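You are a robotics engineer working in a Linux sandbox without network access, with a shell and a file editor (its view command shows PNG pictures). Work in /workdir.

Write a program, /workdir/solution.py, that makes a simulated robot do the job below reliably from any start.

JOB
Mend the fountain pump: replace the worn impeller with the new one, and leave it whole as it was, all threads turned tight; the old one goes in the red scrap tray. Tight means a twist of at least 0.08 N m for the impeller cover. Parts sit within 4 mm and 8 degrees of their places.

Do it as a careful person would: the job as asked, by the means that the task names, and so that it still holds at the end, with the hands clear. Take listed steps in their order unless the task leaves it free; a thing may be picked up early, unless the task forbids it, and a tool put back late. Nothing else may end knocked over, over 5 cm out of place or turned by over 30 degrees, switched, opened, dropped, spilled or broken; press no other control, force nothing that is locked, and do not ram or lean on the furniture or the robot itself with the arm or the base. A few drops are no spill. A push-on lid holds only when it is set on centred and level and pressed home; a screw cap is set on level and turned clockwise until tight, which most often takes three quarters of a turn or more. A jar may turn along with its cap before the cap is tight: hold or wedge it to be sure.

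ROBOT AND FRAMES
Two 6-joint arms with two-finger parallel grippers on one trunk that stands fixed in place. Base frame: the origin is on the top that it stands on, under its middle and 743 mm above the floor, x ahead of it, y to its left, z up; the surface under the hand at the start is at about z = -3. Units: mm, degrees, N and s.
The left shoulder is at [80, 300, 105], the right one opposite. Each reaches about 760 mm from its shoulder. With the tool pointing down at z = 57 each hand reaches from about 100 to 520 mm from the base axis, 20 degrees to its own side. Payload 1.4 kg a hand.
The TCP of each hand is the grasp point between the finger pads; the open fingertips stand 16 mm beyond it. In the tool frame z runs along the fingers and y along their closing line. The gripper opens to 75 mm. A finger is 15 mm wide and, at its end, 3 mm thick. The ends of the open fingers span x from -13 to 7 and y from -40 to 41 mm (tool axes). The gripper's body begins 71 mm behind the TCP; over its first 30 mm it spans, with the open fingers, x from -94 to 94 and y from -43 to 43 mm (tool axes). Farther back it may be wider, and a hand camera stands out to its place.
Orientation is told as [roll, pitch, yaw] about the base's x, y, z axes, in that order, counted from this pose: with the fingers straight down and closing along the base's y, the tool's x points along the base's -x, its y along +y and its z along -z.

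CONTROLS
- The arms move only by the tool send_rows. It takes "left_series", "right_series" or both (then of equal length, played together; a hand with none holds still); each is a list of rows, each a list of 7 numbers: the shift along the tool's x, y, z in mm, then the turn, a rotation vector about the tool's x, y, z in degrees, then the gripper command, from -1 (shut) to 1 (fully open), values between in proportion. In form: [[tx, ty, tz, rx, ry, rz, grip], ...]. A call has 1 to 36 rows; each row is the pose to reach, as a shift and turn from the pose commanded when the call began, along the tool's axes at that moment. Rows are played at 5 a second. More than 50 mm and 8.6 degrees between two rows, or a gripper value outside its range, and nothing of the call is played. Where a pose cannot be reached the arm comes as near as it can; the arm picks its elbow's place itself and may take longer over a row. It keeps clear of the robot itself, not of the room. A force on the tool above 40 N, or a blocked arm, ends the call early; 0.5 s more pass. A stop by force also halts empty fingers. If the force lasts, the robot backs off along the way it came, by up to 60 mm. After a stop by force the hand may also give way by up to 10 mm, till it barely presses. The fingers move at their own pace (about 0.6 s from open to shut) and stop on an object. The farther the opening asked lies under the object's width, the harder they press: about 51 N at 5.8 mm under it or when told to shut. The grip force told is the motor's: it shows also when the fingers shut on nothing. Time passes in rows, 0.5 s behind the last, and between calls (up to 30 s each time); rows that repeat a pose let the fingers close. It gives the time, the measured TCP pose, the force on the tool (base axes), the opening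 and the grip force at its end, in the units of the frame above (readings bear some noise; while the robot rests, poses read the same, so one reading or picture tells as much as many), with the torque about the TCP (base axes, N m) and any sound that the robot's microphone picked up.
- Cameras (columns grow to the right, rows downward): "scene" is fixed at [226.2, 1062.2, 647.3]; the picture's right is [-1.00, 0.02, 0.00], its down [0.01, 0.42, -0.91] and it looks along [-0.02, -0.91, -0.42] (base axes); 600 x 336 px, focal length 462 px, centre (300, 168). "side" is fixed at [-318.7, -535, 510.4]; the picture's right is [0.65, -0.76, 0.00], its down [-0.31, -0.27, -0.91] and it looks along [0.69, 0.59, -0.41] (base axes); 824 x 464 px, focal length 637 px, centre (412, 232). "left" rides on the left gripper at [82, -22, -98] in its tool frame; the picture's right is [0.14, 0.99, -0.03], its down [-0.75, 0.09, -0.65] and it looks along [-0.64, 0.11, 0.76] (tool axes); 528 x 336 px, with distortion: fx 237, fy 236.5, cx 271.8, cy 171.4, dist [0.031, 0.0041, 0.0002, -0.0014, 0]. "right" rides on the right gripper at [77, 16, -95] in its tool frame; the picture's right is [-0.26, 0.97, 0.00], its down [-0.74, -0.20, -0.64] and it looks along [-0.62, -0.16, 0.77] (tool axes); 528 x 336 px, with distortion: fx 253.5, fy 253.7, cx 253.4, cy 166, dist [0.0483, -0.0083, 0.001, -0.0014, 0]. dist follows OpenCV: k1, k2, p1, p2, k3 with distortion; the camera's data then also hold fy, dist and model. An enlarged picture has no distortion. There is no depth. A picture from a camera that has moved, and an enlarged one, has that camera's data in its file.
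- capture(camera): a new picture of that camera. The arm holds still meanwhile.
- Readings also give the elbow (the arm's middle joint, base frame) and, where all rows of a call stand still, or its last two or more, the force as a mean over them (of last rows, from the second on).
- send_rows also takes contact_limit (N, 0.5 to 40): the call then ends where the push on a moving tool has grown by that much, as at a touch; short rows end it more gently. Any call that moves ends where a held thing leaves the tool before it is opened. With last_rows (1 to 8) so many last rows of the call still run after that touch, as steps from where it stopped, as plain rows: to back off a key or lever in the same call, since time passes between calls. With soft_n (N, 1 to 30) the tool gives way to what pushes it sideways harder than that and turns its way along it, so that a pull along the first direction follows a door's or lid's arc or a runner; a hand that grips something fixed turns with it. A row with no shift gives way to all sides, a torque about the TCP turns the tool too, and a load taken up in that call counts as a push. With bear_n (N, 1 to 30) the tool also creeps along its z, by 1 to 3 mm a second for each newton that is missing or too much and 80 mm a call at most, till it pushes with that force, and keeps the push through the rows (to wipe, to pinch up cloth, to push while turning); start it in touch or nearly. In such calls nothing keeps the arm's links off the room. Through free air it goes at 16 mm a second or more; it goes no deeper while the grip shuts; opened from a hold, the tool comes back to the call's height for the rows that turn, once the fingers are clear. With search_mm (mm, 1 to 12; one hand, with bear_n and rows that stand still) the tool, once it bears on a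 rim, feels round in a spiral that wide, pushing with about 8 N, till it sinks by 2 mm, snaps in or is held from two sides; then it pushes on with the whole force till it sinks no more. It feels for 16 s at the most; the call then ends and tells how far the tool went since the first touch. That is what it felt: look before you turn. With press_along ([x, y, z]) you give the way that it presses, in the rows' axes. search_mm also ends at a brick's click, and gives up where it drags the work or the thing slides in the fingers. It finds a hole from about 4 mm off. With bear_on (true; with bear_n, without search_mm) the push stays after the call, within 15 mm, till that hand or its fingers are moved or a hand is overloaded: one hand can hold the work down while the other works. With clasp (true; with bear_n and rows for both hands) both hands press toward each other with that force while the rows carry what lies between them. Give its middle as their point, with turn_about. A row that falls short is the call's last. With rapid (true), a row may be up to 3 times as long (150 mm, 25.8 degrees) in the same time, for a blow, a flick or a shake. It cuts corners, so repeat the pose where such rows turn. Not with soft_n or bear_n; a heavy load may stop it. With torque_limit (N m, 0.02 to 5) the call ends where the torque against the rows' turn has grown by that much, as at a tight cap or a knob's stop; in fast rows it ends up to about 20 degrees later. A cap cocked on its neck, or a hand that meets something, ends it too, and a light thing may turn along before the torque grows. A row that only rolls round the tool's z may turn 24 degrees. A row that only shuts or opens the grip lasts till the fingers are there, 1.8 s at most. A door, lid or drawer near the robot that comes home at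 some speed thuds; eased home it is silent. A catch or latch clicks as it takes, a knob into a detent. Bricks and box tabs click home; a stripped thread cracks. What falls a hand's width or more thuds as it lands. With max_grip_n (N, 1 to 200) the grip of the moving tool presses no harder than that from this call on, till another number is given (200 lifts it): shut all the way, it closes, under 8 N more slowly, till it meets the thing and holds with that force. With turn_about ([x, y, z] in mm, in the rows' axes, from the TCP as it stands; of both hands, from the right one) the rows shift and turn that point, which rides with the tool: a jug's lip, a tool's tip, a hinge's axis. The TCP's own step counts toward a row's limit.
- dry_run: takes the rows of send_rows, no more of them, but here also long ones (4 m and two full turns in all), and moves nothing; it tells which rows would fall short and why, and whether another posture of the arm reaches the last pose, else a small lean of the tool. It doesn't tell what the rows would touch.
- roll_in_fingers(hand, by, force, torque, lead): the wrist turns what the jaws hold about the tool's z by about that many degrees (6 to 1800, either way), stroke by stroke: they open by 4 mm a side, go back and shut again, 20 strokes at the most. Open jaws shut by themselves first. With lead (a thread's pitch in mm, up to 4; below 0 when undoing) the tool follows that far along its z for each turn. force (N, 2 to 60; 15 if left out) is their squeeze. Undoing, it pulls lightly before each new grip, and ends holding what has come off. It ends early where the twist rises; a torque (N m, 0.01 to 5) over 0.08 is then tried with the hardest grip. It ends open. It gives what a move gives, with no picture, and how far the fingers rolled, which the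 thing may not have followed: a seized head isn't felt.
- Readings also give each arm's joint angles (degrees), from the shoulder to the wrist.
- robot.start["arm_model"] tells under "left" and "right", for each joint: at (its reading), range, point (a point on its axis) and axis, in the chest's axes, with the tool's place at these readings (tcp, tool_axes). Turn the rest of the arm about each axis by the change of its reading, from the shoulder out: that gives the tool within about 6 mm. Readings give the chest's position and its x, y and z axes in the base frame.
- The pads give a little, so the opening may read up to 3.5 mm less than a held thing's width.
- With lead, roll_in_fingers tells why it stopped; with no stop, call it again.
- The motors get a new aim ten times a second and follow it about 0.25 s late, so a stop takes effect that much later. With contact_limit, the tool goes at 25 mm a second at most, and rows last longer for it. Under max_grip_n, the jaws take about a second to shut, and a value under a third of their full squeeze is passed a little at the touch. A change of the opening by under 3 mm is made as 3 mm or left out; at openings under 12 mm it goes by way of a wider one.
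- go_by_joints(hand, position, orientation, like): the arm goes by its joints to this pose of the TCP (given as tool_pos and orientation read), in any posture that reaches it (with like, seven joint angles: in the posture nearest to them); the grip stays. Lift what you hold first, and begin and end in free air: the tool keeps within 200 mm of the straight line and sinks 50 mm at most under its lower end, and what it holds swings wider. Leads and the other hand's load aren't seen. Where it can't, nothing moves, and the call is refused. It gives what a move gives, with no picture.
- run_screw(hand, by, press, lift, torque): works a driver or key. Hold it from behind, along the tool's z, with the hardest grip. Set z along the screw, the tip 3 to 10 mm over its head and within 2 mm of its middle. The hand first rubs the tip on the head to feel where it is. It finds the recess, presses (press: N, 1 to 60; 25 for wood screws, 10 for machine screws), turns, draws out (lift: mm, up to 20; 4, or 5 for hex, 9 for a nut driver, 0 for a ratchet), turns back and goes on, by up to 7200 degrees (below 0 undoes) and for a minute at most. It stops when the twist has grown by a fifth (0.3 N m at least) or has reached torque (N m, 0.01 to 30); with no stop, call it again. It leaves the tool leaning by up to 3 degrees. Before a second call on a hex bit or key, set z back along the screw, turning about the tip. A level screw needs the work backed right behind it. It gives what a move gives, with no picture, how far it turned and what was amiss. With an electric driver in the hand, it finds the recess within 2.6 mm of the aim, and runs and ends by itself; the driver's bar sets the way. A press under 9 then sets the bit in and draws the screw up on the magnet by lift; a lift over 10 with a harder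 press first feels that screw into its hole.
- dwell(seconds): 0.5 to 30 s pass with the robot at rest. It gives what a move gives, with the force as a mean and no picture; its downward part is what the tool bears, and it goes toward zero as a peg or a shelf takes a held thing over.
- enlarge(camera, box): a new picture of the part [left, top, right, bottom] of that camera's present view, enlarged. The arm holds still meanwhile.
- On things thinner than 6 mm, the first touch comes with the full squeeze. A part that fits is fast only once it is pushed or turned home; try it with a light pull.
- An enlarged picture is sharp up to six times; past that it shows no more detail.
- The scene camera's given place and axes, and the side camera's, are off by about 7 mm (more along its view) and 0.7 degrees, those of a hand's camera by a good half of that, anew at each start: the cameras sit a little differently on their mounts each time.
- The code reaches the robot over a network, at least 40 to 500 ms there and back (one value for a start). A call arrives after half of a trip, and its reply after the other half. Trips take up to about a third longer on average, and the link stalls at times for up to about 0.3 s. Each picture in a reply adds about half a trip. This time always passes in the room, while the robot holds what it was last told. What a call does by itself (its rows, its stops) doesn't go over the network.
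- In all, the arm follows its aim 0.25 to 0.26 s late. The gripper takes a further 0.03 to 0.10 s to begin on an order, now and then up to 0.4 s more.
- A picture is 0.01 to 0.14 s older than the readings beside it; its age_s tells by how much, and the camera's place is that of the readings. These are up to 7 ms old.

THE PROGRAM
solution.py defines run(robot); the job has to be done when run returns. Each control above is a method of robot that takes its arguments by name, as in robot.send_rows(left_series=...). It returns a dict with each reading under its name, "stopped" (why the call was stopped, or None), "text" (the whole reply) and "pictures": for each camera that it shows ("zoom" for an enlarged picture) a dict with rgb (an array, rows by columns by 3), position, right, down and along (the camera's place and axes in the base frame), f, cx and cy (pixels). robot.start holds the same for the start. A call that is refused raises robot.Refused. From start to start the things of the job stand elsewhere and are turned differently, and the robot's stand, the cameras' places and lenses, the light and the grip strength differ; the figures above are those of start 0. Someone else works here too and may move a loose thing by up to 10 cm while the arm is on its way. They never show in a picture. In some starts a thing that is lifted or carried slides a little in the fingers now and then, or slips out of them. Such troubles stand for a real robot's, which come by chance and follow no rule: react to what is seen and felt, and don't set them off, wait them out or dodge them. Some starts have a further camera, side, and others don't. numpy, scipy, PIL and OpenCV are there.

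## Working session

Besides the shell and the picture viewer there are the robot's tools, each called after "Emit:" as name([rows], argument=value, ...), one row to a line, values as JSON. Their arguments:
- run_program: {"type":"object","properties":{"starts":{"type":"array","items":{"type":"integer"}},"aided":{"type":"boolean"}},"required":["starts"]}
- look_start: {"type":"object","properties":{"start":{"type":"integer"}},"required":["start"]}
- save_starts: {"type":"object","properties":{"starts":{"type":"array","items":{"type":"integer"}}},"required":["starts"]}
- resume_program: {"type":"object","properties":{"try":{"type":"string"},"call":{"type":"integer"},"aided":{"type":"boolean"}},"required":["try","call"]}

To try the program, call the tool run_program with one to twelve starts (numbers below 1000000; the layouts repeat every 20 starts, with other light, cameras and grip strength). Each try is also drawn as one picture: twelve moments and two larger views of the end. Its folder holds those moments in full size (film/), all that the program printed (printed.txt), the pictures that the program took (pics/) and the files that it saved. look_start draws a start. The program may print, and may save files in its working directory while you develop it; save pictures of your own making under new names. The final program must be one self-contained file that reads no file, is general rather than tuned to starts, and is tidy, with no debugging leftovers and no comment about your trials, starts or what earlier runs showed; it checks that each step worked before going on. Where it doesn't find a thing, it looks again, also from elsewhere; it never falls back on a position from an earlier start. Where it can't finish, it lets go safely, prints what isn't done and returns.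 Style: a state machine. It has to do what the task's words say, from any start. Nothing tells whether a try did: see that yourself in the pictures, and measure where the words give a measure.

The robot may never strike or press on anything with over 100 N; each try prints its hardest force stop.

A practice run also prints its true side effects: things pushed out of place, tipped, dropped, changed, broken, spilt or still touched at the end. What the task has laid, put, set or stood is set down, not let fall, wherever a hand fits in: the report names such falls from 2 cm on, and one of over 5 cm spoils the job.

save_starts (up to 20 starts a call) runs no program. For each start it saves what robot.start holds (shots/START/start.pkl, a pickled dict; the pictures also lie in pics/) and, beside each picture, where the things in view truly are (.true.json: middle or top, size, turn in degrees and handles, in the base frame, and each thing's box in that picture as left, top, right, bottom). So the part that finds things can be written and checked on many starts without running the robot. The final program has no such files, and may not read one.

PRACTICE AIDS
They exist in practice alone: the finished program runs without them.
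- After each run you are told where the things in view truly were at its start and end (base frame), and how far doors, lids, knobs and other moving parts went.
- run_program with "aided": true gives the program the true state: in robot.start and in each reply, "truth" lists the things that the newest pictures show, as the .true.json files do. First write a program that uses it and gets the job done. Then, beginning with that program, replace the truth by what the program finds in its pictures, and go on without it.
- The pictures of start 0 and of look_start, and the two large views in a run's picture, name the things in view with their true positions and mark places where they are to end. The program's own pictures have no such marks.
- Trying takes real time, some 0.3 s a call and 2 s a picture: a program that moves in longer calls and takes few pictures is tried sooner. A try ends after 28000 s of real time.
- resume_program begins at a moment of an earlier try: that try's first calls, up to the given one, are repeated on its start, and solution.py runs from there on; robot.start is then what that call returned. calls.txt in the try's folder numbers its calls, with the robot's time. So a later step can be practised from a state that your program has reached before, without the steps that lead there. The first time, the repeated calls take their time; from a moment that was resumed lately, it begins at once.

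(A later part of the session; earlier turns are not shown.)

```bash
cd /workdir && cat src/d_view.py
```

```text
# ------------------------------------------------------------------ vision

# Ranges of log(green / red) and log(green / blue) for each colour.
COLOURS = {
    "green": ((0.24, 3.0), (0.0, 3.0)),
    "blue": ((0.3, 3.0), (-3.0, -0.15)),
    "red": ((-3.0, -0.45), (-3.0, 3.0)),
}
DIRECTIONS = 12
TILE = 50
TILES = np.array([(x, y, 0.0) for x in range(75, 540, TILE) for y in range(-500, 501, TILE)])


def facing(gradients, x, y):
    """The share of the change in colour that goes along a direction."""
    xx, xy, yy = gradients
    return (x * x * xx + 2 * x * y * xy + y * y * yy) / (xx + yy)


@dataclass
class Fit:
    pose: Pose
    quality: float      # the share of the model's edges that the picture shows
    shown: np.ndarray   # that share, edge by edge


class View:
    """A picture without distortion, with its camera."""

    def __init__(self, rgb, camera, focal, centre, screens=()):
        self.rgb, self.camera, self.focal, self.centre = rgb, camera, focal, np.asarray(centre)
        self.screens = screens
        self.size = np.array(rgb.shape[1::-1])
        self.smaller = {}

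    @classmethod
    def of(cls, picture):
        axes = np.array([picture["right"], picture["down"], picture["along"]]).T
        camera = Pose(picture["position"], Rotation.from_matrix(axes).as_matrix())
        return cls(picture["rgb"], camera, picture["f"], (picture["cx"] - 0.5, picture["cy"] - 0.5))

    def reduced(self, scale):
        scale = 2 ** (round(3 * np.log2(scale)) / 3)
        if scale < 1 and scale not in self.smaller:
            rgb = cv2.resize(self.rgb, None, fx=scale, fy=scale, interpolation=cv2.INTER_AREA)
            centre = (self.centre + 0.5) * scale - 0.5
            self.smaller[scale] = View(rgb, self.camera, self.focal * scale, centre, self.screens)
        return self.smaller.get(scale, self)

    def blind(self, points):
        """Which of the points lie behind one of the screens, each a shape with its pose."""
        hidden = np.zeros(len(points), bool)
        for shape, pose in self.screens:
            hidden |= shape.hides(pose.inverse.at(points), pose.inverse.at(self.camera.p), margin=1.0)
        return hidden

    def project(self, points):
        local = (points - self.camera.p) @ self.camera.R
        return self.centre + self.focal * local[..., :2] / np.maximum(local[..., 2:], 1)

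    def rays(self, pixels):
        flat = (np.asarray(pixels) - self.centre) / self.focal
        return unit(np.concatenate([flat, np.ones_like(flat[..., :1])], -1) @ self.camera.R.T)

    def scale_at(self, point):
        """Pixels per millimetre."""
        return self.focal / max((point - self.camera.p) @ self.camera.axis, 1)

    def contains(self, pixels, margin=2):
        return ((pixels > margin) & (pixels < self.size - 1 - margin)).all(-1)

    @cached_property
    def smooth(self):
        return cv2.GaussianBlur(self.rgb.astype(np.float32), (0, 0), 0.9)

    @cached_property
    def colour_maps(self):
        log = np.log(self.smooth + 6)
        ratios = log[..., 1] - log[..., 0], log[..., 1] - log[..., 2]
        return {name: np.prod([np.clip(np.minimum(r - low, high - r) / 0.15 + 0.5, 0, 1)
                               for r, (low, high) in zip(ratios, ranges)], axis=0)
                for name, ranges in COLOURS.items()}

    @cached_property
    def gradients(self):
        """The products xx, xy and yy of the relative change in colour at each pixel."""
        level = 8 * (self.smooth.mean(2, keepdims=True) + 25)
        gx, gy = cv2.Sobel(self.smooth, -1, 1, 0) / level, cv2.Sobel(self.smooth, -1, 0, 1) / level
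        return np.array([(gx * gx).sum(2) + 1e-9, (gx * gy).sum(2), (gy * gy).sum(2) + 1e-9])

    @cached_property
    def edge_maps(self):
        """For each direction, how clearly an edge runs across it at each pixel, less the clutter around."""
        power = self.gradients[0] + self.gradients[2]
        crest = power / cv2.dilate(power, np.ones((3, 3)))
        strength = np.sqrt(crest) * power / (power + 0.03 ** 2)
        maps = np.array([strength * facing(self.gradients, float(np.cos(a)), float(np.sin(a))) ** 4
                         for a in np.arange(DIRECTIONS) * np.pi / DIRECTIONS])
        return maps - cv2.GaussianBlur(maps.mean(0), (0, 0), 12)

    def edges(self, shape, pose, step):
        """The model's visible edge points, their pixels, normals there and edge numbers."""
        points, tangents, numbers = shape.outline(pose.inverse.at(self.camera.p), step)
        points = pose.at(points)
        pixels = self.project(points)
        along = unit(self.project(points + 0.1 * tangents @ pose.R.T) - pixels + 1e-9)
        return points, pixels, np.c_[along[:, 1], -along[:, 0]], numbers

    def mean_at(self, maps, layers, places, offsets):
        pixels = self.project(places[:, None] + offsets)
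        u, v = np.clip(np.rint(pixels), 0, self.size - 1).astype(int).transpose(2, 0, 1)
        return np.where(self.contains(pixels, 0), maps[layers, v, u], 0.05).mean(1)

    def painted(self, shape, R, places):
        """How well the picture's colour suits the shape at each of the places (0 to 1)."""
        if not shape.paint:
            return np.ones(len(places))
        colour = self.colour_maps[shape.paint[0]][None]
        return np.minimum(self.mean_at(colour, 0, places, shape.paint_points() @ R.T) / 0.6, 1)

    def match(self, shape, R, places):
        """How well the shape, turned by R, suits the picture at each of some close places."""
        middle = places.mean(0)
        points, _, normals, _ = self.edges(shape, Pose(middle, R), shape.width / 11)
        seen = ~self.blind(points)
        if seen.mean() < 0.3:
            return np.zeros(len(places))
        layers = np.rint(np.arctan2(normals[:, 1], normals[:, 0]) * DIRECTIONS / np.pi).astype(int)
        score = self.mean_at(self.edge_maps, layers[seen] % DIRECTIONS, places, points[seen] - middle)
        return score * self.painted(shape, R, places)

    def nearest_edges(self, pixels, normals, reach):
        """The way along each normal to the likeliest edge, and that edge's weight."""
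        ways = np.arange(-reach - 1, reach + 1.01, 0.5)
        spots = pixels[:, None] + ways[:, None] * normals[:, None]
        beside = 1.5 * np.c_[-normals[:, 1], normals[:, 0]][:, None]
        profile = sum(cv2.remap(self.smooth, (spots + k * beside).astype(np.float32), None,
                                cv2.INTER_LINEAR, borderMode=cv2.BORDER_REPLICATE) for k in (-1, 0, 1)) / 3
        slope = norm(profile[:, 2:] - profile[:, :-2])
        before, here, after = slope[:, :-2], slope[:, 1:-1], slope[:, 2:]
        ways, contrast = ways[2:-2], here / (profile[:, 2:-2].mean(2) + 25)
        peaks = (here >= after) & (here > before)
        merit = peaks * np.minimum(contrast, 0.12) * np.exp(-0.5 * (ways / (0.6 * reach)) ** 2)
        best = np.arange(len(pixels)), merit.argmax(1)
        bend = np.minimum((before - 2 * here + after)[best], -1e-6)
        offsets = ways[best[1]] + 0.25 * (before - after)[best] / bend
        return peaks[best] * offsets, peaks[best] * np.clip((contrast[best] - 0.012) / 0.035, 0, 1)

    def refine(self, shape, pose, prior, spread):
        """Draw the model onto the picture's edges; spread says how far to trust the prior."""
        stiffness = np.diag(np.array(spread, float) ** -2)
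        scale = self.scale_at(pose.p)
        widest = max(2.5, shape.width * scale / 25)
        for reach in np.geomspace(widest, 2, 6):
            points, pixels, normals, numbers = self.edges(shape, pose, max(3 / scale, shape.width / 60))
            seen = self.contains(pixels) & ~self.blind(points)
            if seen.mean() < 0.3:
                return Fit(pose, 0.0, np.zeros(numbers.max() + 1))
            points, pixels, normals = points[seen], pixels[seen], normals[seen]
            offsets, clear = self.nearest_edges(pixels, normals, reach)
            local = (points - self.camera.p) @ self.camera.R
            pull = np.c_[normals, -(normals * local[:, :2]).sum(1) / local[:, 2]]
            pull = self.focal / local[:, 2:] * pull @ self.camera.R.T
            slopes = np.c_[pull, np.radians(np.cross(points - pose.p, pull))]
            strayed = np.r_[pose.p - prior.p, turn_vector(swing(prior.axis, pose.axis))]
            step = np.zeros(6)
            for tolerance in reach * np.array([0.6, 0.45, 0.35, 0.3]):
                weights = clear / (1 + ((offsets - slopes @ step) / tolerance) ** 2) ** 2 / reach ** 2
                step = np.linalg.solve(slopes.T @ (slopes * weights[:, None]) + stiffness,
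                                       slopes.T @ (weights * offsets) - stiffness @ strayed)
            pose = Pose(pose.p + step[:3], turn(step[3:]) @ pose.R)
        u, v = np.clip(np.rint(pixels + offsets[:, None] * normals), 0, self.size - 1).astype(int).T
        agree = clear * np.exp(-0.5 * ((offsets - slopes @ step) / 0.8) ** 2)
        agree *= facing(self.gradients[:, v, u], *normals.T) ** 3
        counts = np.bincount(numbers[seen], minlength=numbers.max() + 1)
        shown = np.bincount(numbers[seen], agree, len(counts)) / np.maximum(counts, 1)
        colour = min(1, 2 * self.painted(shape, pose.R, pose.p[None])[0])
        return Fit(pose, agree.mean() * min(1, seen.mean() / 0.6) * colour, shown)

    def locate(self, shape, guess, reach, tilt=0.5, rise=2.0):
        """Fit the shape within reach of a guess whose axis is good to tilt and its height to rise."""
        coarse = self.reduced(40 / (shape.width * self.scale_at(guess.p)))
        across = 1.3 / coarse.scale_at(guess.p)
        along = min(0.04 * norm(guess.p - self.camera.p), 2 * rise)
        flat = np.arange(-(reach // across), reach // across + 1) * across
        sight = unit(guess.p - self.camera.p)
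        places = guess.p + np.stack(np.meshgrid(flat, flat, 0), -1).reshape(-1, 3)
        depths = np.arange(-(2.5 * rise // along), 2.5 * rise // along + 1) * along
        leans = [np.zeros(3)] + [lean * turn(UP * a)[0] for lean in np.arange(3.5, 2 * tilt, 3.5)
                                 for a in np.arange(0, 360, 210 / lean)]
        trials = []
        for lean, spin, depth in product(leans, np.arange(0, shape.period or 1, 10), depths):
            R = guess.R @ turn(lean) @ turn(UP * wrap(spin, shape.period or 1))
            scores = coarse.match(shape, R, places + depth * sight)
            trials.append((scores.max(), Pose(places[scores.argmax()] + depth * sight, R)))
        trials.sort(key=lambda trial: -trial[0])
        spread = (2 * reach, 2 * reach, rise, tilt, tilt, 10)
        fit = max((self.refine(shape, pose, guess, spread) for _, pose in trials[:5]),
                  key=lambda fit: fit.quality)
        dev_fit(self, shape, guess, fit, (reach, tilt, rise))  #DEV
        return fit

    @cached_property
    def bare_map(self):
        """Where the picture shows plain table (0 or 1)."""
        log = cv2.GaussianBlur(np.log(self.smooth + 6), (0, 0), 1.2)
        plain = cv2.morphologyEx(log, cv2.MORPH_GRADIENT, np.ones((3, 3))).max(2) < 0.07
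        pixels = self.project(TILES[~self.blind(TILES)])
        u, v = np.rint(pixels[self.contains(pixels)]).astype(int).T
        if plain[v, u].sum() < 3:
            return np.zeros(plain.shape)
        unlike = log - np.median(log[v, u][plain[v, u]], axis=0)
        return 1.0 * (plain & (abs(unlike.mean(2)) < 0.35) & (np.ptp(unlike, axis=2) < 0.16))

    def isolated(self, shape, R, places):
        """How much the shape would stand out from bare table at each of the places (0 to 1)."""
        middle = places.mean(0)
        points, pixels, _, _ = self.edges(shape, Pose(middle, R), shape.width / 6)
        centre = points.mean(0)
        rim = points[ConvexHull(pixels).vertices] - centre
        around = self.mean_at(self.bare_map[None], 0, places, centre - middle + rim + 14 * unit(rim))
        within = self.mean_at(self.bare_map[None], 0, places, centre - middle + 0.8 * rim)
        return around * np.minimum((1 - within) / 0.6, 1)

    def scan(self, shape, attitudes, tiles):
        """Likely poses, the best first, of a shape in one of its attitudes on one of the tiles."""
        trials = []
        for tile, attitude in product(tiles[self.contains(self.project(tiles), -15)], attitudes):
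            if not 7 < shape.width * self.scale_at(tile) < 500:
                continue
            coarse = self.reduced(28 / (shape.width * self.scale_at(tile)))
            flat = np.arange(-TILE / 2, TILE / 2, 1.3 / coarse.scale_at(tile))
            places = tile + attitude.p + np.stack(np.meshgrid(flat, flat, 0), -1).reshape(-1, 3)
            likely = (coarse.painted if shape.paint or tile[2] > 1 else self.isolated)(shape, attitude.R, places)
            places, likely = places[likely > 0.4], likely[likely > 0.4]
            if len(places):
                scores = likely * coarse.match(shape, attitude.R, places) * ~self.blind(places + 5 * UP)
                trials.append((scores.max(), Pose(places[scores.argmax()], attitude.R)))
        trials.sort(key=lambda trial: -trial[0])
        DEV.scores = {id(pose): score for score, pose in trials}  #DEV
        return [pose for score, pose in trials if score > 0.07]
```

```bash
cd /workdir && cat src/e_arm.py src/f_eye.py src/g_bench.py
```

```text
# -------------------------------------------------------------------- arms

class Setback(Exception):
    """A step did not work."""


class Link:
    """The robot's controls and its newest readings."""

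    def __init__(self, robot):
        self.robot, self.readings = robot, dict(robot.start)

    def call(self, control, **arguments):
        try:
            reply = getattr(self.robot, control)(**arguments)
        except self.robot.Refused as refusal:
            raise Setback(f"{control} was refused: {refusal}") from refusal
        self.readings.update(reply)
        dev_reply(control, arguments, reply)  #DEV
        return reply


class Chain:
    """The kinematics of an arm's six moving joints."""

    JOINTS = [0, 1, 3, 4, 5, 6]

    def __init__(self, model, chest):
        self.home, self.limits, pivots, axes = (
            np.array(model[key], float)[self.JOINTS] for key in ("at", "range", "point", "axis"))
        self.pivots, self.axes = pivots + chest, unit(axes)
        tool_axes = Rotation.from_matrix(np.transpose(model["tool_axes"])).as_matrix()
        self.tool = Pose(np.add(model["tcp"], chest), tool_axes)

    def links(self, q):
        link, links = Pose(np.zeros(3)), []
        for pivot, axis, angle in zip(self.pivots, self.axes, q - self.home):
            rotation = turn(axis * angle)
            link = link @ Pose(pivot - rotation @ pivot, rotation)
            links.append(link)
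        return links

    def forward(self, q):
        return self.links(q)[-1] @ self.tool

    def slopes(self, q, point=(0, 0, 0)):
        """The tool's pose, and the shift and turn of a point on it for a degree of each joint."""
        links = self.links(q)
        pose = links[-1] @ self.tool
        axes = np.array([link.R @ axis for link, axis in zip(links, self.axes)])
        pivots = np.array([link.at(pivot) for link, pivot in zip(links, self.pivots)])
        return pose, np.c_[np.radians(np.cross(axes, pose.at(point) - pivots)), axes].T

    def solve(self, goal, near=None, margin=0.0):
        """Joint angles for a pose, or None if it is out of reach."""
        q = np.array(self.home if near is None else near)
        if near is None:
            bearing = heading(goal.p - self.pivots[0])
            q[0] = bearing * self.axes[0, 2]
            q[5] = wrap(heading(goal.R[:, 1]) - 90 - bearing) * self.axes[5, 2]
        for _ in range(30):
            pose, slopes = self.slopes(q)
            error = np.r_[goal.p - pose.p, turn_vector(goal.R @ pose.R.T)]
            if abs(error).max() < 1e-3:
                inside = (q > self.limits[:, 0] + margin) & (q < self.limits[:, 1] - margin)
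                return q if inside.all() else None
            step = np.linalg.solve(slopes.T @ slopes + 1e-4 * np.eye(6), slopes.T @ error)
            q += step * min(1, 20 / abs(step).max())
        return None


class Arm:
    """Moves one arm in the work frame, which is upright and has z = 0 on the table."""

    FRICTION = np.array([0.3, 0.9, 0.75, 0.68, 0.65, 0.52])     # lag of each moving joint
    STIFFNESS = np.array([1.4, 1.4, 1.4, 0.175, 0.175, 0.175])  # N m for a degree of lag
    WIDEST = 75

    def __init__(self, link, side):
        self.link, self.side = link, side
        self.chain = Chain(link.readings["arm_model"][side], np.array(link.readings["chest position"]))
        self.offsets = np.zeros(6)  # true joint angles less their readings
        self.shift = np.zeros(3)    # from the base frame to the work frame
        self.aim = self.read_joints()
        self.grip = 1.0

    def reading(self, name):
        return self.link.readings[f"{self.side}_{name}"]

    def read_pose(self):
        tilt = Rotation.from_euler("xyz", self.reading("orientation"), degrees=True)
        return Pose(self.reading("tool_pos"), tilt.as_matrix() @ FINGERS_DOWN)

    def read_joints(self):
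        angles = np.array(self.reading("joint angles"), float)[Chain.JOINTS]
        finer = self.chain.solve(self.read_pose(), angles, margin=-20)
        return angles if finer is None else finer

    @property
    def joints(self):
        return self.read_joints() + self.offsets

    @property
    def pose(self):
        return self.forward(self.joints)

    @property
    def opening(self):
        return self.reading("grip_width")

    @property
    def foot(self):
        return (self.chain.pivots[0] + self.shift) * [1, 1, 0]

    def forward(self, q):
        return self.chain.forward(q).shifted(self.shift)

    def solve(self, pose, near=None, margin=3.0):
        q = self.chain.solve(pose.shifted(-self.shift), near, margin=-20)
        if q is None or q[2] < 25:
            return None
        low, high = self.chain.limits.T + self.offsets
        return q if ((q > low + margin) & (q < high - margin)).all() else None

    def stance(self, point, lean, yaw=0):
        """The hand with its fingertips at a point, pointing outward by lean, then turned by yaw."""
        R = turn(UP * (heading(point - self.foot) + yaw)) @ turn([0, -lean, 0]) @ FINGERS_DOWN
        return Pose(point - R @ TIP, R)

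    def send(self, aims, **options):
        """Play motor aims as rows. Returns the text of the replies."""
        poses = [self.chain.forward(self.aim)]
        for last, aim in zip([self.aim, *aims], aims):
            stride = poses[-1].inverse @ self.chain.forward(aim)
            count = 1 + int(max(norm(stride.p) / 42, norm(turn_vector(stride.R)) / 7.8))
            poses += [self.chain.forward(q) for q in np.linspace(last, aim, count + 1)[1:]]
        text = ""
        for first in range(0, len(poses) - 1, 36):
            steps = [poses[first].inverse @ pose for pose in poses[first + 1:first + 37]]
            rows = [np.r_[step.p, turn_vector(step.R), self.grip].tolist() for step in steps]
            reply = self.link.call("send_rows", **{f"{self.side}_series": rows}, **options)
            if reply["stopped"]:
                self.aim = self.read_joints()
                raise Setback(f"the {self.side} arm was stopped: {reply['stopped']}")
            text += reply["text"]
        self.aim = np.array(aims[-1])
        return text

    def follow(self, path, force=(0, 0, 0), free=True):
        """Go along a path of joint angles, leading each joint by its friction, and ease off there.

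        force is borne on the work on the way. Moves through free air also show
        how far the motors' aim has strayed from the one reckoned here.
        """
        start = last = self.joints
        lead, aims = np.zeros(6), []
        for q in path:
            moving = abs(q - last) > 0.04
            lead = np.where(moving, np.sign(q - last) * self.FRICTION, lead)
            last = np.where(moving, q, last)
            torques = np.degrees(np.asarray(force) @ self.chain.slopes(q, TIP)[1][:3]) / 1000
            aims.append(q - self.offsets + lead + torques / self.STIFFNESS)
        if not free:
            return self.send(aims + aims[-1:])
        text = self.send(aims + 2 * aims[-1:] + [aims[-1] - lead])
        missed = self.joints - path[-1]
        self.aim += (abs(path[-1] - start) > 0.04) * (missed - 0.7 * np.clip(missed, -1.2, 1.2))
        dev_log("    missed", missed, level=2)  #DEV
        return text

    def ease(self):
        """Stop pushing: aim where the arm is."""
        self.send([self.read_joints()])

    def path(self, poses):
        path = [self.joints]
        for pose in poses:
            path.append(self.solve(pose, path[-1], margin=0.5))
            if path[-1] is None:
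                raise Setback(f"the {self.side} hand cannot reach {pose.p.round()}")
        return path[1:]

    def line(self, goal, step=12.0, **options):
        start = self.pose
        twist = turn_vector(goal.R @ start.R.T)
        count = 1 + int(max(norm(goal.p - start.p) / step, norm(twist) / 5))
        poses = [Pose(start.p + t * (goal.p - start.p), turn(t * twist) @ start.R)
                 for t in np.linspace(0, 1, count + 1)[1:]]
        return self.follow(self.path(poses), **options)

    def settle(self, point, target, across, height):
        """Bring a point of the hand onto a close target, by the shoulder and the smooth wrist."""
        for _ in range(8):
            q, used = self.joints, [1, 3, 4]
            slopes = self.chain.slopes(q, point)[1][:3, used]
            step = np.linalg.solve(slopes, target - self.forward(q).at(point))
            needed = abs(step) * norm(slopes.T) > (height, across, across)
            dev_log("   settle", target - self.forward(q).at(point), level=2)  #DEV
            if not needed.any():
                break
            q[used] += np.clip(step * needed, -4, 4)
            self.follow([q])

    def open(self, opening=WIDEST):
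        self.grip = min(1.0, 2 * opening / self.WIDEST - 1)
        self.send([self.read_joints()] * 2)

    def shut(self, force):
        self.grip = -1.0
        self.send([self.aim] * 2, max_grip_n=force)


class Eye:
    """The camera on a hand."""

    def __init__(self, arm):
        self.arm = arm
        self.lens = View.of(arm.link.readings["pictures"][arm.side])
        self.lens.camera = arm.read_pose().inverse @ self.lens.camera
        self.mount = Pose(np.zeros(3))  # from the camera's given place on the hand to its true one

    def snap(self, centre=None, radius=None):
        """A picture around a point of the tool's frame, or the whole view, in that frame as given."""
        box = np.r_[0, 0, self.lens.size]
        if centre is not None:
            half = np.minimum(max(radius * self.lens.scale_at(centre), 25), self.lens.size / 2)
            middle = np.clip(self.lens.project(centre), half, self.lens.size - half)
            box = np.r_[np.ceil(middle - half), np.floor(middle + half)]
        reply = self.arm.link.call("enlarge", camera=self.arm.side, box=box.tolist())
        view = View.of(reply["pictures"]["zoom"])
        view.camera = self.arm.read_pose().inverse @ view.camera
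        return view

    def placed(self, snap, hand, screens=()):
        """That picture in the work frame. The fingers and the screens (shape, pose) block the view."""
        camera = hand @ self.mount @ snap.camera
        screens = [(Shape(30, blocks=finger_corners(self.arm.opening)), hand), *screens]
        return View(snap.rgb, camera, snap.focal, snap.centre, screens)

    def look(self, centre=None, radius=None, screens=()):
        snap = self.snap(None if centre is None else self.arm.pose.inverse.at(centre), radius)
        return self.placed(snap, self.arm.pose, screens)

    def find_fingers(self):
        """Where the camera sees the point that the readings call the TCP."""
        snap = self.snap(np.zeros(3), 38)
        fit = snap.locate(finger_edges(self.arm.opening), Pose(np.zeros(3)), reach=9, tilt=0.5, rise=6)
        return fit.pose.p if fit.quality > 0.5 else None

    def calibrate(self, sightings, fingers, anchor):
        """Set joint offsets, mount and shift so that all sightings agree on one upright thing.

        A sighting is the joint readings and the thing's pose in the tool's frame as given.
        """
        spread = np.repeat([1, 2.5, 0.6, 3, 30], 3)

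        def adopt(x):
            self.arm.offsets, self.arm.shift = x[:6].copy(), x[12:].copy()
            self.mount = Pose(x[9:12]) @ Pose(np.zeros(3)).turned(turn(x[6:9]), self.lens.camera.p)

        def misfit(x):
            adopt(x)
            errors = []
            for q, seen in sightings:
                pose = self.arm.forward(q + self.arm.offsets) @ self.mount @ seen
                error = np.r_[(pose.p - anchor) / 0.7, np.degrees(pose.axis[:2]) / 0.25]
                errors.append(error / (1 + error @ error / 15) ** 0.25)
            if fingers is not None:
                errors.append(self.mount.at(fingers) / 0.6)
            return np.concatenate([*errors, x / spread])

        best = least_squares(misfit, np.zeros(15), x_scale=spread, xtol=1e-4, ftol=1e-4)
        adopt(best.x)
        dev_log("  calibrated", self.arm.side, best.x, norm(best.fun[:5 * len(sightings)].reshape(-1, 5)), best.fun[-18:-15])  #DEV


# ------------------------------------------------------------------- bench

class Bench:
    """What is known of the things on the table."""

    # The robot's mast and the feet of its arms, as drums (centre, radius, top).
    FIXTURES = [((0, 0), 58, 80), ((0, 0), 38, 135), ((-30, 0), 38, 220), ((-70, 0), 45, 400),
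                *(((60, y), 55, 70) for y in (-370, -300, -230, 230, 300, 370))]

    def __init__(self):
        self.places = {}
        self.stack = [MOTOR, WELL, WORN, BUSH, COVER, CAGE]     # what shares the shaft's axis

    def seat(self, part):
        return Pose([*self.places[MOTOR].p[:2], DECK + part.seat])

    def mouth(self, part):
        return self.seat(MOTOR).at([0, 0, part.mouth])

    def in_tray(self, point):
        return (abs(self.places[TRAY].inverse.at(point)) < (55, 40, 15)).all()

    def on_shaft(self, pose):
        return pose.upright and norm((pose.p - self.places[MOTOR].p)[:2]) < 7

    def note(self, part, pose):
        """Take a sighting of a part. One part of the pump tells where the others are."""
        self.places[part] = Pose(pose.p, turn(UP * heading(pose.R[:, 0]))) if pose.upright else pose
        if part in self.stack:
            for other in self.stack:
                R = self.places[other].R if other in self.places else np.eye(3)
                self.places[other] = Pose([*pose.p[:2], DECK + other.seat], R)

    def take(self, part):
        self.places.pop(part, None)
        if part in self.stack:
            self.stack.remove(part)

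    def obstacles(self, skip=()):
        """Upright drums (centre, radius, top) that cover the things."""
        drums = list(self.FIXTURES)
        for part, pose in self.places.items():
            if part in skip:
                continue
            if part is MOTOR:
                centres, radius = box_corners(range(-18, 91, 27), (-21, 21), [0]), 26
                drums.append((pose.at(NOZZLE)[:2], 15, pose.at(NOZZLE)[2]))
            elif part is TRAY:
                centres, radius = box_corners((-40, 0, 40), (-25, 25), [0]), 33
            else:
                centres, radius = np.outer([0.2, 0.8], part.height * UP), part.radius
            drums += [(centre[:2], radius, part.span(pose)[1]) for centre in pose.at(centres)]
        return drums

    def clearance(self, points, skip=()):
        """The least gap between the points and the table or a thing on it."""
        centres, radii, tops = (np.array(column)[:, None] for column in zip(*self.obstacles(skip)))
        gaps = np.maximum(norm(points[:, :2] - centres) - radii, points[:, 2] - tops)
        return min(gaps.min(), points[:, 2].min())

    def screens(self, part):
        """The things that may hide a part."""
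        return [(other.shape, pose) for other, pose in self.places.items()
                if other not in (part, TRAY, WELL)]

    def tiles(self, part):
        """The tiles that a missing part may be on."""
        if part in self.stack:
            near = norm((TILES - self.places[part].p)[:, :2]) < 140 if part in self.places else ...
            return TILES[near] + (DECK + part.seat) * UP
        tops = ((MOTOR, box_corners((-13, 37, 87), (-20, 20), [0])),
                (TRAY, box_corners((-25, 25), (-20, 20), [TRAY_FLOOR])))
        return np.vstack([TILES] + [self.places[thing].at(tiles) for thing, tiles in tops
                                    if thing in self.places and part is not TRAY])

    def is_taken(self, pose, part):
        """Whether a sighting of a part lies where another one is known to be."""
        middle = pose.at([0, 0, part.height / 2])
        return any(norm(place.at([0, 0, other.height / 2]) - middle) < 18
                   for other, place in self.places.items() if other.lying and other is not part)

    def free_spots(self, foot):
        """Places to set a part down, for the arm that stands at foot; the best first."""
        spots = np.array([(x, y, 0.0) for x in range(150, 301, 10) for y in range(-400, 401, 10)])
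        spots = spots[(norm(spots - foot) > 200) & (norm(spots - foot) < 370)]
        room = np.min([norm(spots[:, :2] - centre) - radius for centre, radius, _ in self.obstacles()], axis=0)
        cost = norm(spots - self.places[MOTOR].p) / 10 + abs(norm(spots - foot) - 280) / 8 - np.minimum(room, 115)
        return spaced([spots[n] for n in np.argsort(cost) if room[n] > 50], 45, 6)
```

```bash
cd /workdir && cat src/h_hand.py
```

```text
# ------------------------------------------------------------------- hands

FOUND = 0.33    # least quality of a fit that counts as a sighting
LEANS = (15, 20, 25, 30, 35)


class Hand:
    """An arm with its camera, and what it can do with one part."""

    def __init__(self, link, side, bench):
        self.arm = Arm(link, side)
        self.eye = Eye(self.arm)
        self.bench = bench
        self.calibrated = False
        self.part = None    # what the fingers hold
        self.grasp = None   # its pose in the tool's frame
        self.fumbles = 0    # grips in a row that have failed

    @property
    def held(self):
        return self.arm.pose @ self.grasp

    def distance(self, point):
        return norm((point - self.arm.foot)[:2])

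    # -- moving

    def body(self, opening):
        """Points, in the tool's frame, all over the fingers, gripper, camera and held part."""
        fingers = [np.vstack(np.linspace(c[:-4], c[4:], 5)) for c in finger_corners(opening)]
        points = [*fingers, box_corners((-94, -70, -45), range(-80, 81, 20), (-70,)),
                  box_corners((20, 45, 70, 100), (-38, 0, 38), (-80,))]
        if self.part:
            ring = [self.part.radius * turn(UP * angle)[0] for angle in range(0, 360, 45)]
            points += [self.grasp.at(ring + z * UP) for z in (0, self.part.height)]
        return np.vstack(points)

    def lifted(self, pose, height):
        """Joint angles that raise a pose by a height, leaning the hand outward if it has to."""
        sideways = np.cross(unit((pose.p - self.arm.foot) * [1, 1, 0]), UP)
        for lean in range(0, 50, 8):
            q = self.arm.solve(Pose(pose.p + max(height, 0) * UP, turn(lean * sideways) @ pose.R), margin=1)
            if q is not None:
                return q
        return None

    def travel(self, goal):
        """Go to a pose by the lowest way that stays well clear of the things."""
        arm, body = self.arm, self.body(self.arm.opening)
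        ends, last = (arm.pose, goal), arm.solve(goal, margin=1)
        if last is None:
            raise Setback(f"the {arm.side} hand cannot reach {goal.p.round()}")
        gaps = [self.bench.clearance(end.at(body)) for end in ends]
        best, most = None, -12
        for level in range(85 if norm((goal.p - ends[0].p)[:2]) > 90 else 10, 220, 25):
            up, down = ([self.lifted(end, height) for height in np.arange(level - end.at(body)[:, 2].min(), 0, -40)]
                        for end in ends)
            stops = [q for q in (arm.joints, *up[::-1], *down, last) if q is not None]
            path = [q for a, b in zip(stops, stops[1:]) for q in np.linspace(a, b, 2 + int(abs(b - a).max() / 4.5))[1:]]
            spare = min(self.bench.clearance(pose.at(body))
                        - min(22, *(gap + 0.2 * norm(pose.p - end.p) for gap, end in zip(gaps, ends)))
                        for pose in map(arm.forward, path))
            if spare > most:
                best, most = path, spare
            if spare > -3:
                break
        if best is None:
            raise Setback(f"the {arm.side} hand has no clear way to {goal.p.round()}")
        arm.follow(best)

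    def lookout(self, bearing, reach, height, lean):
        """A pose some degrees round toward the other arm, or None."""
        point = self.arm.foot + turn(-np.sign(self.arm.foot[1]) * bearing * UP) @ [reach, 0, height]
        poses = (self.arm.stance(point, lean + more) for more in range(0, 30, 5))
        return next((pose for pose in poses if self.arm.solve(pose) is not None), None)

    def rest(self):
        goal = self.lookout(-5, 200, 195, 20)
        if norm(goal.p - self.arm.pose.p) > 30:
            self.travel(goal)

    def rise(self, height, **options):
        return self.arm.line(self.arm.pose.shifted(height * UP), **options)

    # -- looking

    def screens(self, part, hand):
        held = [(self.part.shape, hand @ self.grasp)] if self.part not in (None, part) else []
        return self.bench.screens(part) + held

    def vantage(self, part, place, distance, leans=(15, 25, 35, 45), yaws=(0, 30, -30, 60, -60), gap=15):
        """A pose from which the camera sees a part well, or None."""
        centre, body = place.at([0, 0, part.height / 2]), self.body(self.arm.opening)
        best, most = None, 0.45
        for yaw, lean, (slant, aside) in product(yaws, leans, ((24, 0), (20, 0.35), (20, -0.35))):
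            sight = unit(np.array([-np.tan(np.radians(slant)), aside, 1]))
            R = self.arm.stance(centre, lean, yaw).R
            pose = Pose(centre - R @ (self.eye.lens.camera.p * [1, 0, 1] + distance * sight), R)
            view = self.eye.placed(self.eye.lens, pose, self.screens(part, pose))
            points, pixels, _, _ = view.edges(part.shape, place, part.shape.width / 6)
            seen = (view.contains(pixels, 8) & ~view.blind(points)).mean()
            room = min(self.bench.clearance(pose.at(body)), pose.at(body)[:, 2].min() - COVER.height)
            if seen > most and room > gap and self.arm.solve(pose) is not None:
                best, most = pose, seen + 0.1
        return best

    def face(self, part, place=None):
        """Go to where the camera sees a part."""
        for distance in np.array([0, 40, 90, 160]) + 160 + 1.3 * part.radius:
            pose = self.vantage(part, place or self.bench.places[part], distance)
            if pose:
                return self.travel(pose)
        raise Setback(f"the {self.arm.side} hand has no view of the {part.name}")

    def measure(self, part, guess, reach, tilt=0.4, rise=2.0):
        radius = np.hypot(part.radius, part.height / 2) + reach + 2 * rise
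        view = self.eye.look(guess.at([0, 0, part.height / 2]), max(radius, 28), self.screens(part, self.arm.pose))
        return view.locate(part.shape, guess, reach, tilt, rise)

    def sight(self, part, reach):
        """Look for a part close to where it was; returns the fit if it is there."""
        place = self.bench.places[part]
        seated = part in self.bench.stack and part is not COVER
        fit = self.measure(part, place, reach, 0.4 if place.upright else 3, 0.5 if seated else 2)
        if fit.quality < FOUND:
            return None
        self.bench.note(part, fit.pose)
        return fit

    def spot(self, part, fallen):
        """Look for a part in all that the camera sees now; returns the fit if it is there."""
        screens, attitudes = self.screens(part, self.arm.pose), part.attitudes(fallen)
        view = self.eye.look(screens=screens)
        dev_view(view, "search")  #DEV
        guesses = [guess for guess in view.scan(part.shape, attitudes, self.bench.tiles(part))
                   if part in self.bench.stack or not self.bench.is_taken(guess, part)]
        reach, tilt, rise = (7, 1, 4) if self.calibrated else (15, 4, 14)
        for point in spaced(map(part.footing, guesses), part.radius + 10, 4):
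            close = self.eye.look(point + part.height / 2 * UP, part.radius + 55, screens)
            dev_view(close, "close")  #DEV
            fits = [close.locate(part.shape, guess, reach, tilt if guess.upright else 5, rise)
                    for guess in close.scan(part.shape, attitudes, point[None])[:6 if fallen else 2]]
            fit = max(fits, key=lambda fit: fit.quality, default=None)
            if fit and fit.quality > FOUND:
                return fit
        return None

    def sees_hold(self):
        """See how the part lies in the fingers. Returns whether it was made out."""
        if self.arm.opening < 5:
            raise Setback(f"the {self.part.name} has slipped out of the fingers")
        for doubt, least in (((4, 1.5, 1), 0.42), ((12, 8, 5), 0.25)):
            fit = self.measure(self.part, self.held, *doubt)
            if fit.quality > least:
                self.grasp = self.arm.pose.inverse @ fit.pose
                return True
        return False

    def check_hold(self):
        if not self.sees_hold():
            raise Setback(f"the {self.part.name} is not in the fingers as it should be")

    def calibrate(self):
        """Learn how the arm and camera lie off their readings, from views of the fitted cage."""
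        cage, fingers = self.bench.places[CAGE], self.eye.find_fingers()
        views = []

        def take_in(snap, q, *doubt):
            hand = self.arm.forward(q + self.arm.offsets)
            fit = self.eye.placed(snap, hand).locate(CAGE.shape, cage, *doubt)
            return [(q, (hand @ self.eye.mount).inverse @ fit.pose.raised(45))] * int(fit.quality > FOUND)

        sightings = []
        for lean, yaw, nearest in ((20, 0, 300), (15, 0, 190), (15, 55, 180), (5, 100, 175),
                                   (15, -55, 180), (5, -100, 175), (30, 0, 175), (35, 0, 290)):
            poses = (self.vantage(CAGE, cage, distance, (lean, lean + 8, lean + 16), (yaw, 0.6 * yaw),
                                  gap=12 if sightings else 40) for distance in range(nearest, 330, 20))
            pose = next(filter(None, poses), None)
            if pose is None:
                continue
            self.travel(pose)
            snap = self.eye.snap(self.arm.pose.inverse.at(cage.at([0, 0, 35])), 60 if sightings else 85)
            views.append((snap, self.arm.read_joints()))
            sightings += take_in(*views[-1], *((12, 1.7, 5) if sightings else (40, 4, 12)))
            if sightings:
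                self.eye.calibrate(sightings, fingers, cage.at([0, 0, 45]))
        sightings = [sighting for view in views for sighting in take_in(*view, 5, 1.5, 3)]
        self.calibrated = len(sightings) >= max(3, len(views) - 2) and fingers is not None
        if self.calibrated:
            self.eye.calibrate(sightings, fingers, cage.at([0, 0, 45]))

    # -- gripping

    def gape(self, part):
        return min(2 * part.radius + 22, Arm.WIDEST)

    def plan_grip(self, part, lift, then, turns=None):
        """The hand's pose for a grip on an upright part, from which it can rise by lift and reach other places.

        turns are the headings that the fingers may close along; any will do if there are none.
        """
        arm, place = self.arm, self.bench.places[part]
        point, body = place.at([0, 0, part.hold]), self.body(self.gape(part))
        yaws = (0, 20, -20, 40, -40, 65, -65, 90, -90) if turns is None else sorted(
            (wrap(angle - 90 - heading(point - arm.foot), 180) for angle in turns), key=abs)
        skip = [part, *self.bench.stack[1:]] if self.bench.on_shaft(place) else [part]
        widest = 2 if self.bench.on_shaft(place) else min(12, part.hold - 4)
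        for gap, yaw, lean in product((widest, 0, -5), yaws, LEANS):
            pose = arm.stance(point, lean, yaw)
            poses = [pose.shifted(-5 * UP), pose.shifted(lift * UP)]
            poses += [arm.stance(other + part.hold * UP, lean) for other in then]
            if (self.bench.clearance(pose.at(body), skip) > gap
                    and all(arm.solve(other) is not None for other in poses)):
                return pose
        return None

    def plan_turn(self, part, spots, tilts):
        """A grip on a fallen part, a spot for it, and the hand's turn that leaves it there at one of the tilts."""
        arm, place = self.arm, self.bench.places[part]
        body = self.body(self.gape(part))
        body = body[body[:, 2] < TIP[2] - 1]

        def works(pose):
            skip = [part, TRAY] if self.bench.in_tray(pose.at(TIP) * [1, 1, 0]) else [part]
            return (pose.tilt > 125 and self.bench.clearance(pose.at(body), skip) > 2
                    and all(arm.solve(pose.shifted(height * UP)) is not None for height in (60, -8)))

        turns = [turn([0, angle, 0]) @ turn(UP * half) @ FINGERS_DOWN
                 for angle in range(0, -181, -5) for half in (0, 180)]
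        bearings = range(0, 360, 30) if place.tilt > 160 else [heading(place.axis)]
        rests = [part.resting(place.tilt, bearing).shifted(part.footing(place)) for bearing in bearings]
        starts = []
        for grip in (Pose(part.waist * UP - R @ (TIP - 5 * UP), R) for R in turns):
            poses = sorted((rest @ grip for rest in rests), key=lambda pose: -pose.axis[0])
            starts += [(pose, grip) for pose in filter(works, poses)][:1]
        for tilt, spot, away in product(tilts, spots, sorted(range(-180, 180, 15), key=abs)):
            end = part.resting(tilt, heading(arm.foot - spot) + away).shifted(spot)
            ways = [(pose, end @ grip) for pose, grip in starts if works(end @ grip)]
            if ways:
                first, last = max(ways, key=lambda way: min(pose.tilt for pose in way))
                return first, spot, last.R
        return None

    def headroom(self, part, pose):
        """How far the hand has to rise from a pose for its fingers to be clear of a part."""
        return part.span(self.bench.places[part])[1] + 17 - pose.at(TIP)[2]

    def seize(self, part, pose):
        """Bring the open fingers round a part, at the pose planned for it, and shut them."""
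        places, waist = self.bench.places, part.waist * UP
        offset = pose.at(TIP) - places[part].at(waist)
        self.arm.open(self.gape(part))
        self.travel(pose.shifted(self.headroom(part, pose) * UP))
        for height in (7, 0):
            if not self.sight(part, 6):
                raise Setback(f"the {part.name} is no longer where it was")
            point = places[part].at(waist) + offset + height * UP
            if height:
                self.arm.line(Pose(point - pose.R @ TIP, pose.R), step=8)
            self.arm.settle(TIP, point, across=0.9, height=3 if height else 1.3)
        self.close_on(part)

    def close_on(self, part):
        before = self.arm.pose
        self.arm.shut(part.squeeze)
        dev_log("  shut on", part.name, self.arm.opening, "hand moved", self.arm.pose.p - before.p)  #DEV
        if not -4.5 < self.arm.opening - 2 * part.radius < 1.5:
            self.fumbles += 1
            raise Setback(f"the fingers did not close on the {part.name}")
        self.fumbles = 0
        grasp = before.inverse @ self.bench.places[part]
        self.part, self.grasp = part, grasp.shifted(-grasp.at(part.waist * UP) * [0, 1, 0])

    def comes_up(self, height):
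        """Whether the held part follows a light pull."""
        before = self.arm.pose.p[2]
        self.rise(height, step=3, free=False)
        dev_log("  pull", height, self.arm.pose.p[2] - before)  #DEV
        risen = self.arm.pose.p[2] - before
        self.arm.ease()
        return risen > 0.6 * height

    def lift(self, height):
        """Take the held part straight up, pulling harder if it sits tight."""
        goal = self.arm.pose.shifted(height * UP)
        for more in (0, 20, 40):
            self.arm.line(goal.shifted(more * UP), step=5, free=False)
            if self.arm.pose.p[2] > goal.p[2] - 9:
                self.bench.take(self.part)
                self.arm.ease()
                return self.check_hold()
        raise Setback(f"the {self.part.name} does not come up")

    # -- setting down

    def carrying(self, point, R=None):
        """The hand's pose that rests the held part on a point: upright, unless the hand's turn R is given."""
        if R is None:
            R = swing(self.held.axis, UP) @ self.arm.pose.R
            R = turn(UP * (heading(point - self.arm.foot) + 90 - heading(R[:, 1]))) @ R
        return Pose(point - self.part.footing(Pose(np.zeros(3), R) @ self.grasp), R)

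    def lower(self, goal, most):
        """Go straight down to a pose, pushing harder, up to most, where the held part drags.

        Returns whether the hand got there or the part snapped in.
        """
        force = 0
        for _ in range(30):
            left = self.arm.pose.p[2] - goal.p[2]
            if left < 0 or "snap" in self.arm.line(goal.shifted((left - 6) * UP), step=2.5,
                                                   force=-force * UP, free=False):
                return True
            dev_log("   lower", force, self.arm.pose.p - goal.p, "F", self.arm.reading("wrist_force"), level=2)  #DEV
            if self.arm.pose.p[2] - goal.p[2] > left - 2 - force / 10:
                if force >= most:
                    break
                force = min(most, 2 * force + 3, force + 6)
        return False

    def release(self):
        """Let go of the part where it rests, and rise clear of it."""
        part = self.part
        self.arm.ease()
        self.bench.note(part, self.held)
        self.part = None
        self.arm.open(self.gape(part))
        self.rise(self.headroom(part, self.arm.pose), step=8)

    def set_down(self, point, R=None):
        """Rest the held part on a level surface and let go of it."""
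        if R is None and self.arm.solve(self.carrying(point + 60 * UP)) is None:
            R = self.arm.stance(point, 20).R
        self.travel(self.carrying(point + 30 * UP, R))
        self.sees_hold()
        self.arm.line(self.carrying(point + 8 * UP, R), step=8)
        self.lower(self.carrying(point - 25 * UP, R), 2)
        dev_log("  down", self.part.footing(self.held) - point)  #DEV
        self.release()

    def is_bare(self, spot):
        self.face(PATCH, Pose(spot))
        view = self.eye.look(screens=self.screens(PATCH, self.arm.pose))
        dev_view(view, "spot")  #DEV
        points, pixels, _, _ = view.edges(PATCH.shape, Pose(spot), 4)
        u, v = np.rint(pixels[view.contains(pixels) & ~view.blind(points)]).astype(int).T
        dev_log("  spot", spot, view.bare_map[v, u].mean())  #DEV
        return view.bare_map[v, u].mean() > 0.9

    def park(self):
        """Set the held part down on a bare piece of the table."""
        spot = next(filter(self.is_bare, self.bench.free_spots(self.arm.foot)), None)
        if spot is None:
            raise Setback(f"there is no bare place for the {self.part.name}")
        self.set_down(spot)

    def withdraw(self):
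        """Stop pushing and get clear of the work. A part that is well onto the shaft is left on it."""
        arm, part = self.arm, self.part
        arm.ease()
        if part and arm.opening < 5:
            self.bench.take(part)
            self.part = None
        if not self.part:
            if arm.grip < 0:
                arm.open(arm.opening + 22)
        elif self.bench.on_shaft(self.held) and self.held.p[2] < DECK + part.mouth - 8:
            self.release()

    # -- working at the pump

    def thread(self, miss):
        """Start the held part onto the pump, aiming off the axis by miss. Returns whether it went on."""
        arm, part = self.arm, self.part
        arm.line(self.carrying(self.bench.mouth(part) + 7 * UP), step=6)
        for _ in range(2):
            self.check_hold()
            any(self.sight(other, 4) for other in self.bench.stack[:0:-1][:2])
            mouth = self.bench.mouth(part) + miss
            arm.settle(self.grasp.p, mouth + 5 * UP, across=0.35 + part.radius / 70, height=2.0)
        dev_log("  over mouth", self.held.p - mouth, np.degrees(self.held.axis[:2]))  #DEV
        dev_snap(self, "over")  #DEV
        q = arm.joints
        stroke = np.eye(6)[1] * (mouth[2] - 7 - self.held.p[2]) / arm.chain.slopes(q, self.grasp.p)[1][2, 1]
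        arm.follow(list(np.linspace(q, q + stroke, 6)[1:]), free=False)
        self.lower(self.carrying(np.r_[self.held.p[:2], mouth[2] - 9]), 14)
        arm.ease()
        self.check_hold()
        dev_log("  threaded", self.held.p - mouth, np.degrees(self.held.axis[:2]))  #DEV
        return self.held.p[2] < mouth[2] - 4.5 and norm((self.held.p - mouth + miss)[:2]) < 4

    def press_home(self):
        """Lower the held part along the shaft and press it onto its seat. Returns whether it snapped in."""
        seat = self.carrying(self.bench.seat(self.part).p)
        if not self.lower(seat.shifted(7 * UP), 21):
            raise Setback(f"the {self.part.name} sticks on its way down")
        snapped = self.lower(seat.shifted(-40 * UP), self.part.push)
        self.arm.ease()
        self.check_hold()
        dev_log("  pressed", snapped, self.held.p - self.bench.seat(self.part).p, np.degrees(self.held.axis[:2]))  #DEV
        return snapped

    @property
    def yaw(self):
        """How far the hand is turned about the upright from pointing outward."""
        pose = self.arm.pose
        return wrap(heading(pose.R[:, 1]) - 90 - heading(pose.at(TIP) - self.arm.foot))

    def twist(self, by, force):
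        """Turn the held cover along its thread, bearing down with a force. Returns the twist felt, in N m."""
        axis = np.r_[self.bench.seat(COVER).p[:2], self.held.p[2]]
        square, yaw = self.carrying(axis), self.yaw
        path = self.arm.path([square.turned(turn(UP * (yaw + angle)), axis).shifted(UP * angle * LEAD / 360)
                              for angle in np.linspace(0, by, 3 + int(abs(by) / 7))[1:]])
        self.arm.follow(path, force=-force * UP, free=False)
        felt = (np.sign(path[-1] - path[0]) * (path[-1] - self.arm.joints) * Arm.STIFFNESS)[5]
        dev_log("   twist", round(yaw), by, felt, self.held.p - self.bench.seat(COVER).p, "M", self.arm.reading("wrist_torque")[2], level=2)  #DEV
        return felt

    def regrip(self, yaw):
        """Let go of the cover, turn the hand round it to a yaw and grip it again."""
        arm = self.arm
        arm.ease()
        self.bench.places[COVER] = Pose(self.held.p)
        self.part = None
        arm.open()
        point = self.bench.seat(COVER).at([0, 0, COVER.hold + 5])
        yaws = np.linspace(self.yaw, yaw, 3 + int(abs(yaw - self.yaw) / 7))
        arm.follow(arm.path([arm.stance(point, LEANS[0], angle) for angle in yaws]))
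        fit = self.sight(COVER, 5)
        if not fit:
            raise Setback(f"the {COVER.name} is no longer where it was")
        self.bench.places[COVER] = Pose(fit.pose.p)
        arm.settle(TIP, fit.pose.at([0, 0, COVER.hold]), across=0.9, height=2)
        self.close_on(COVER)
```

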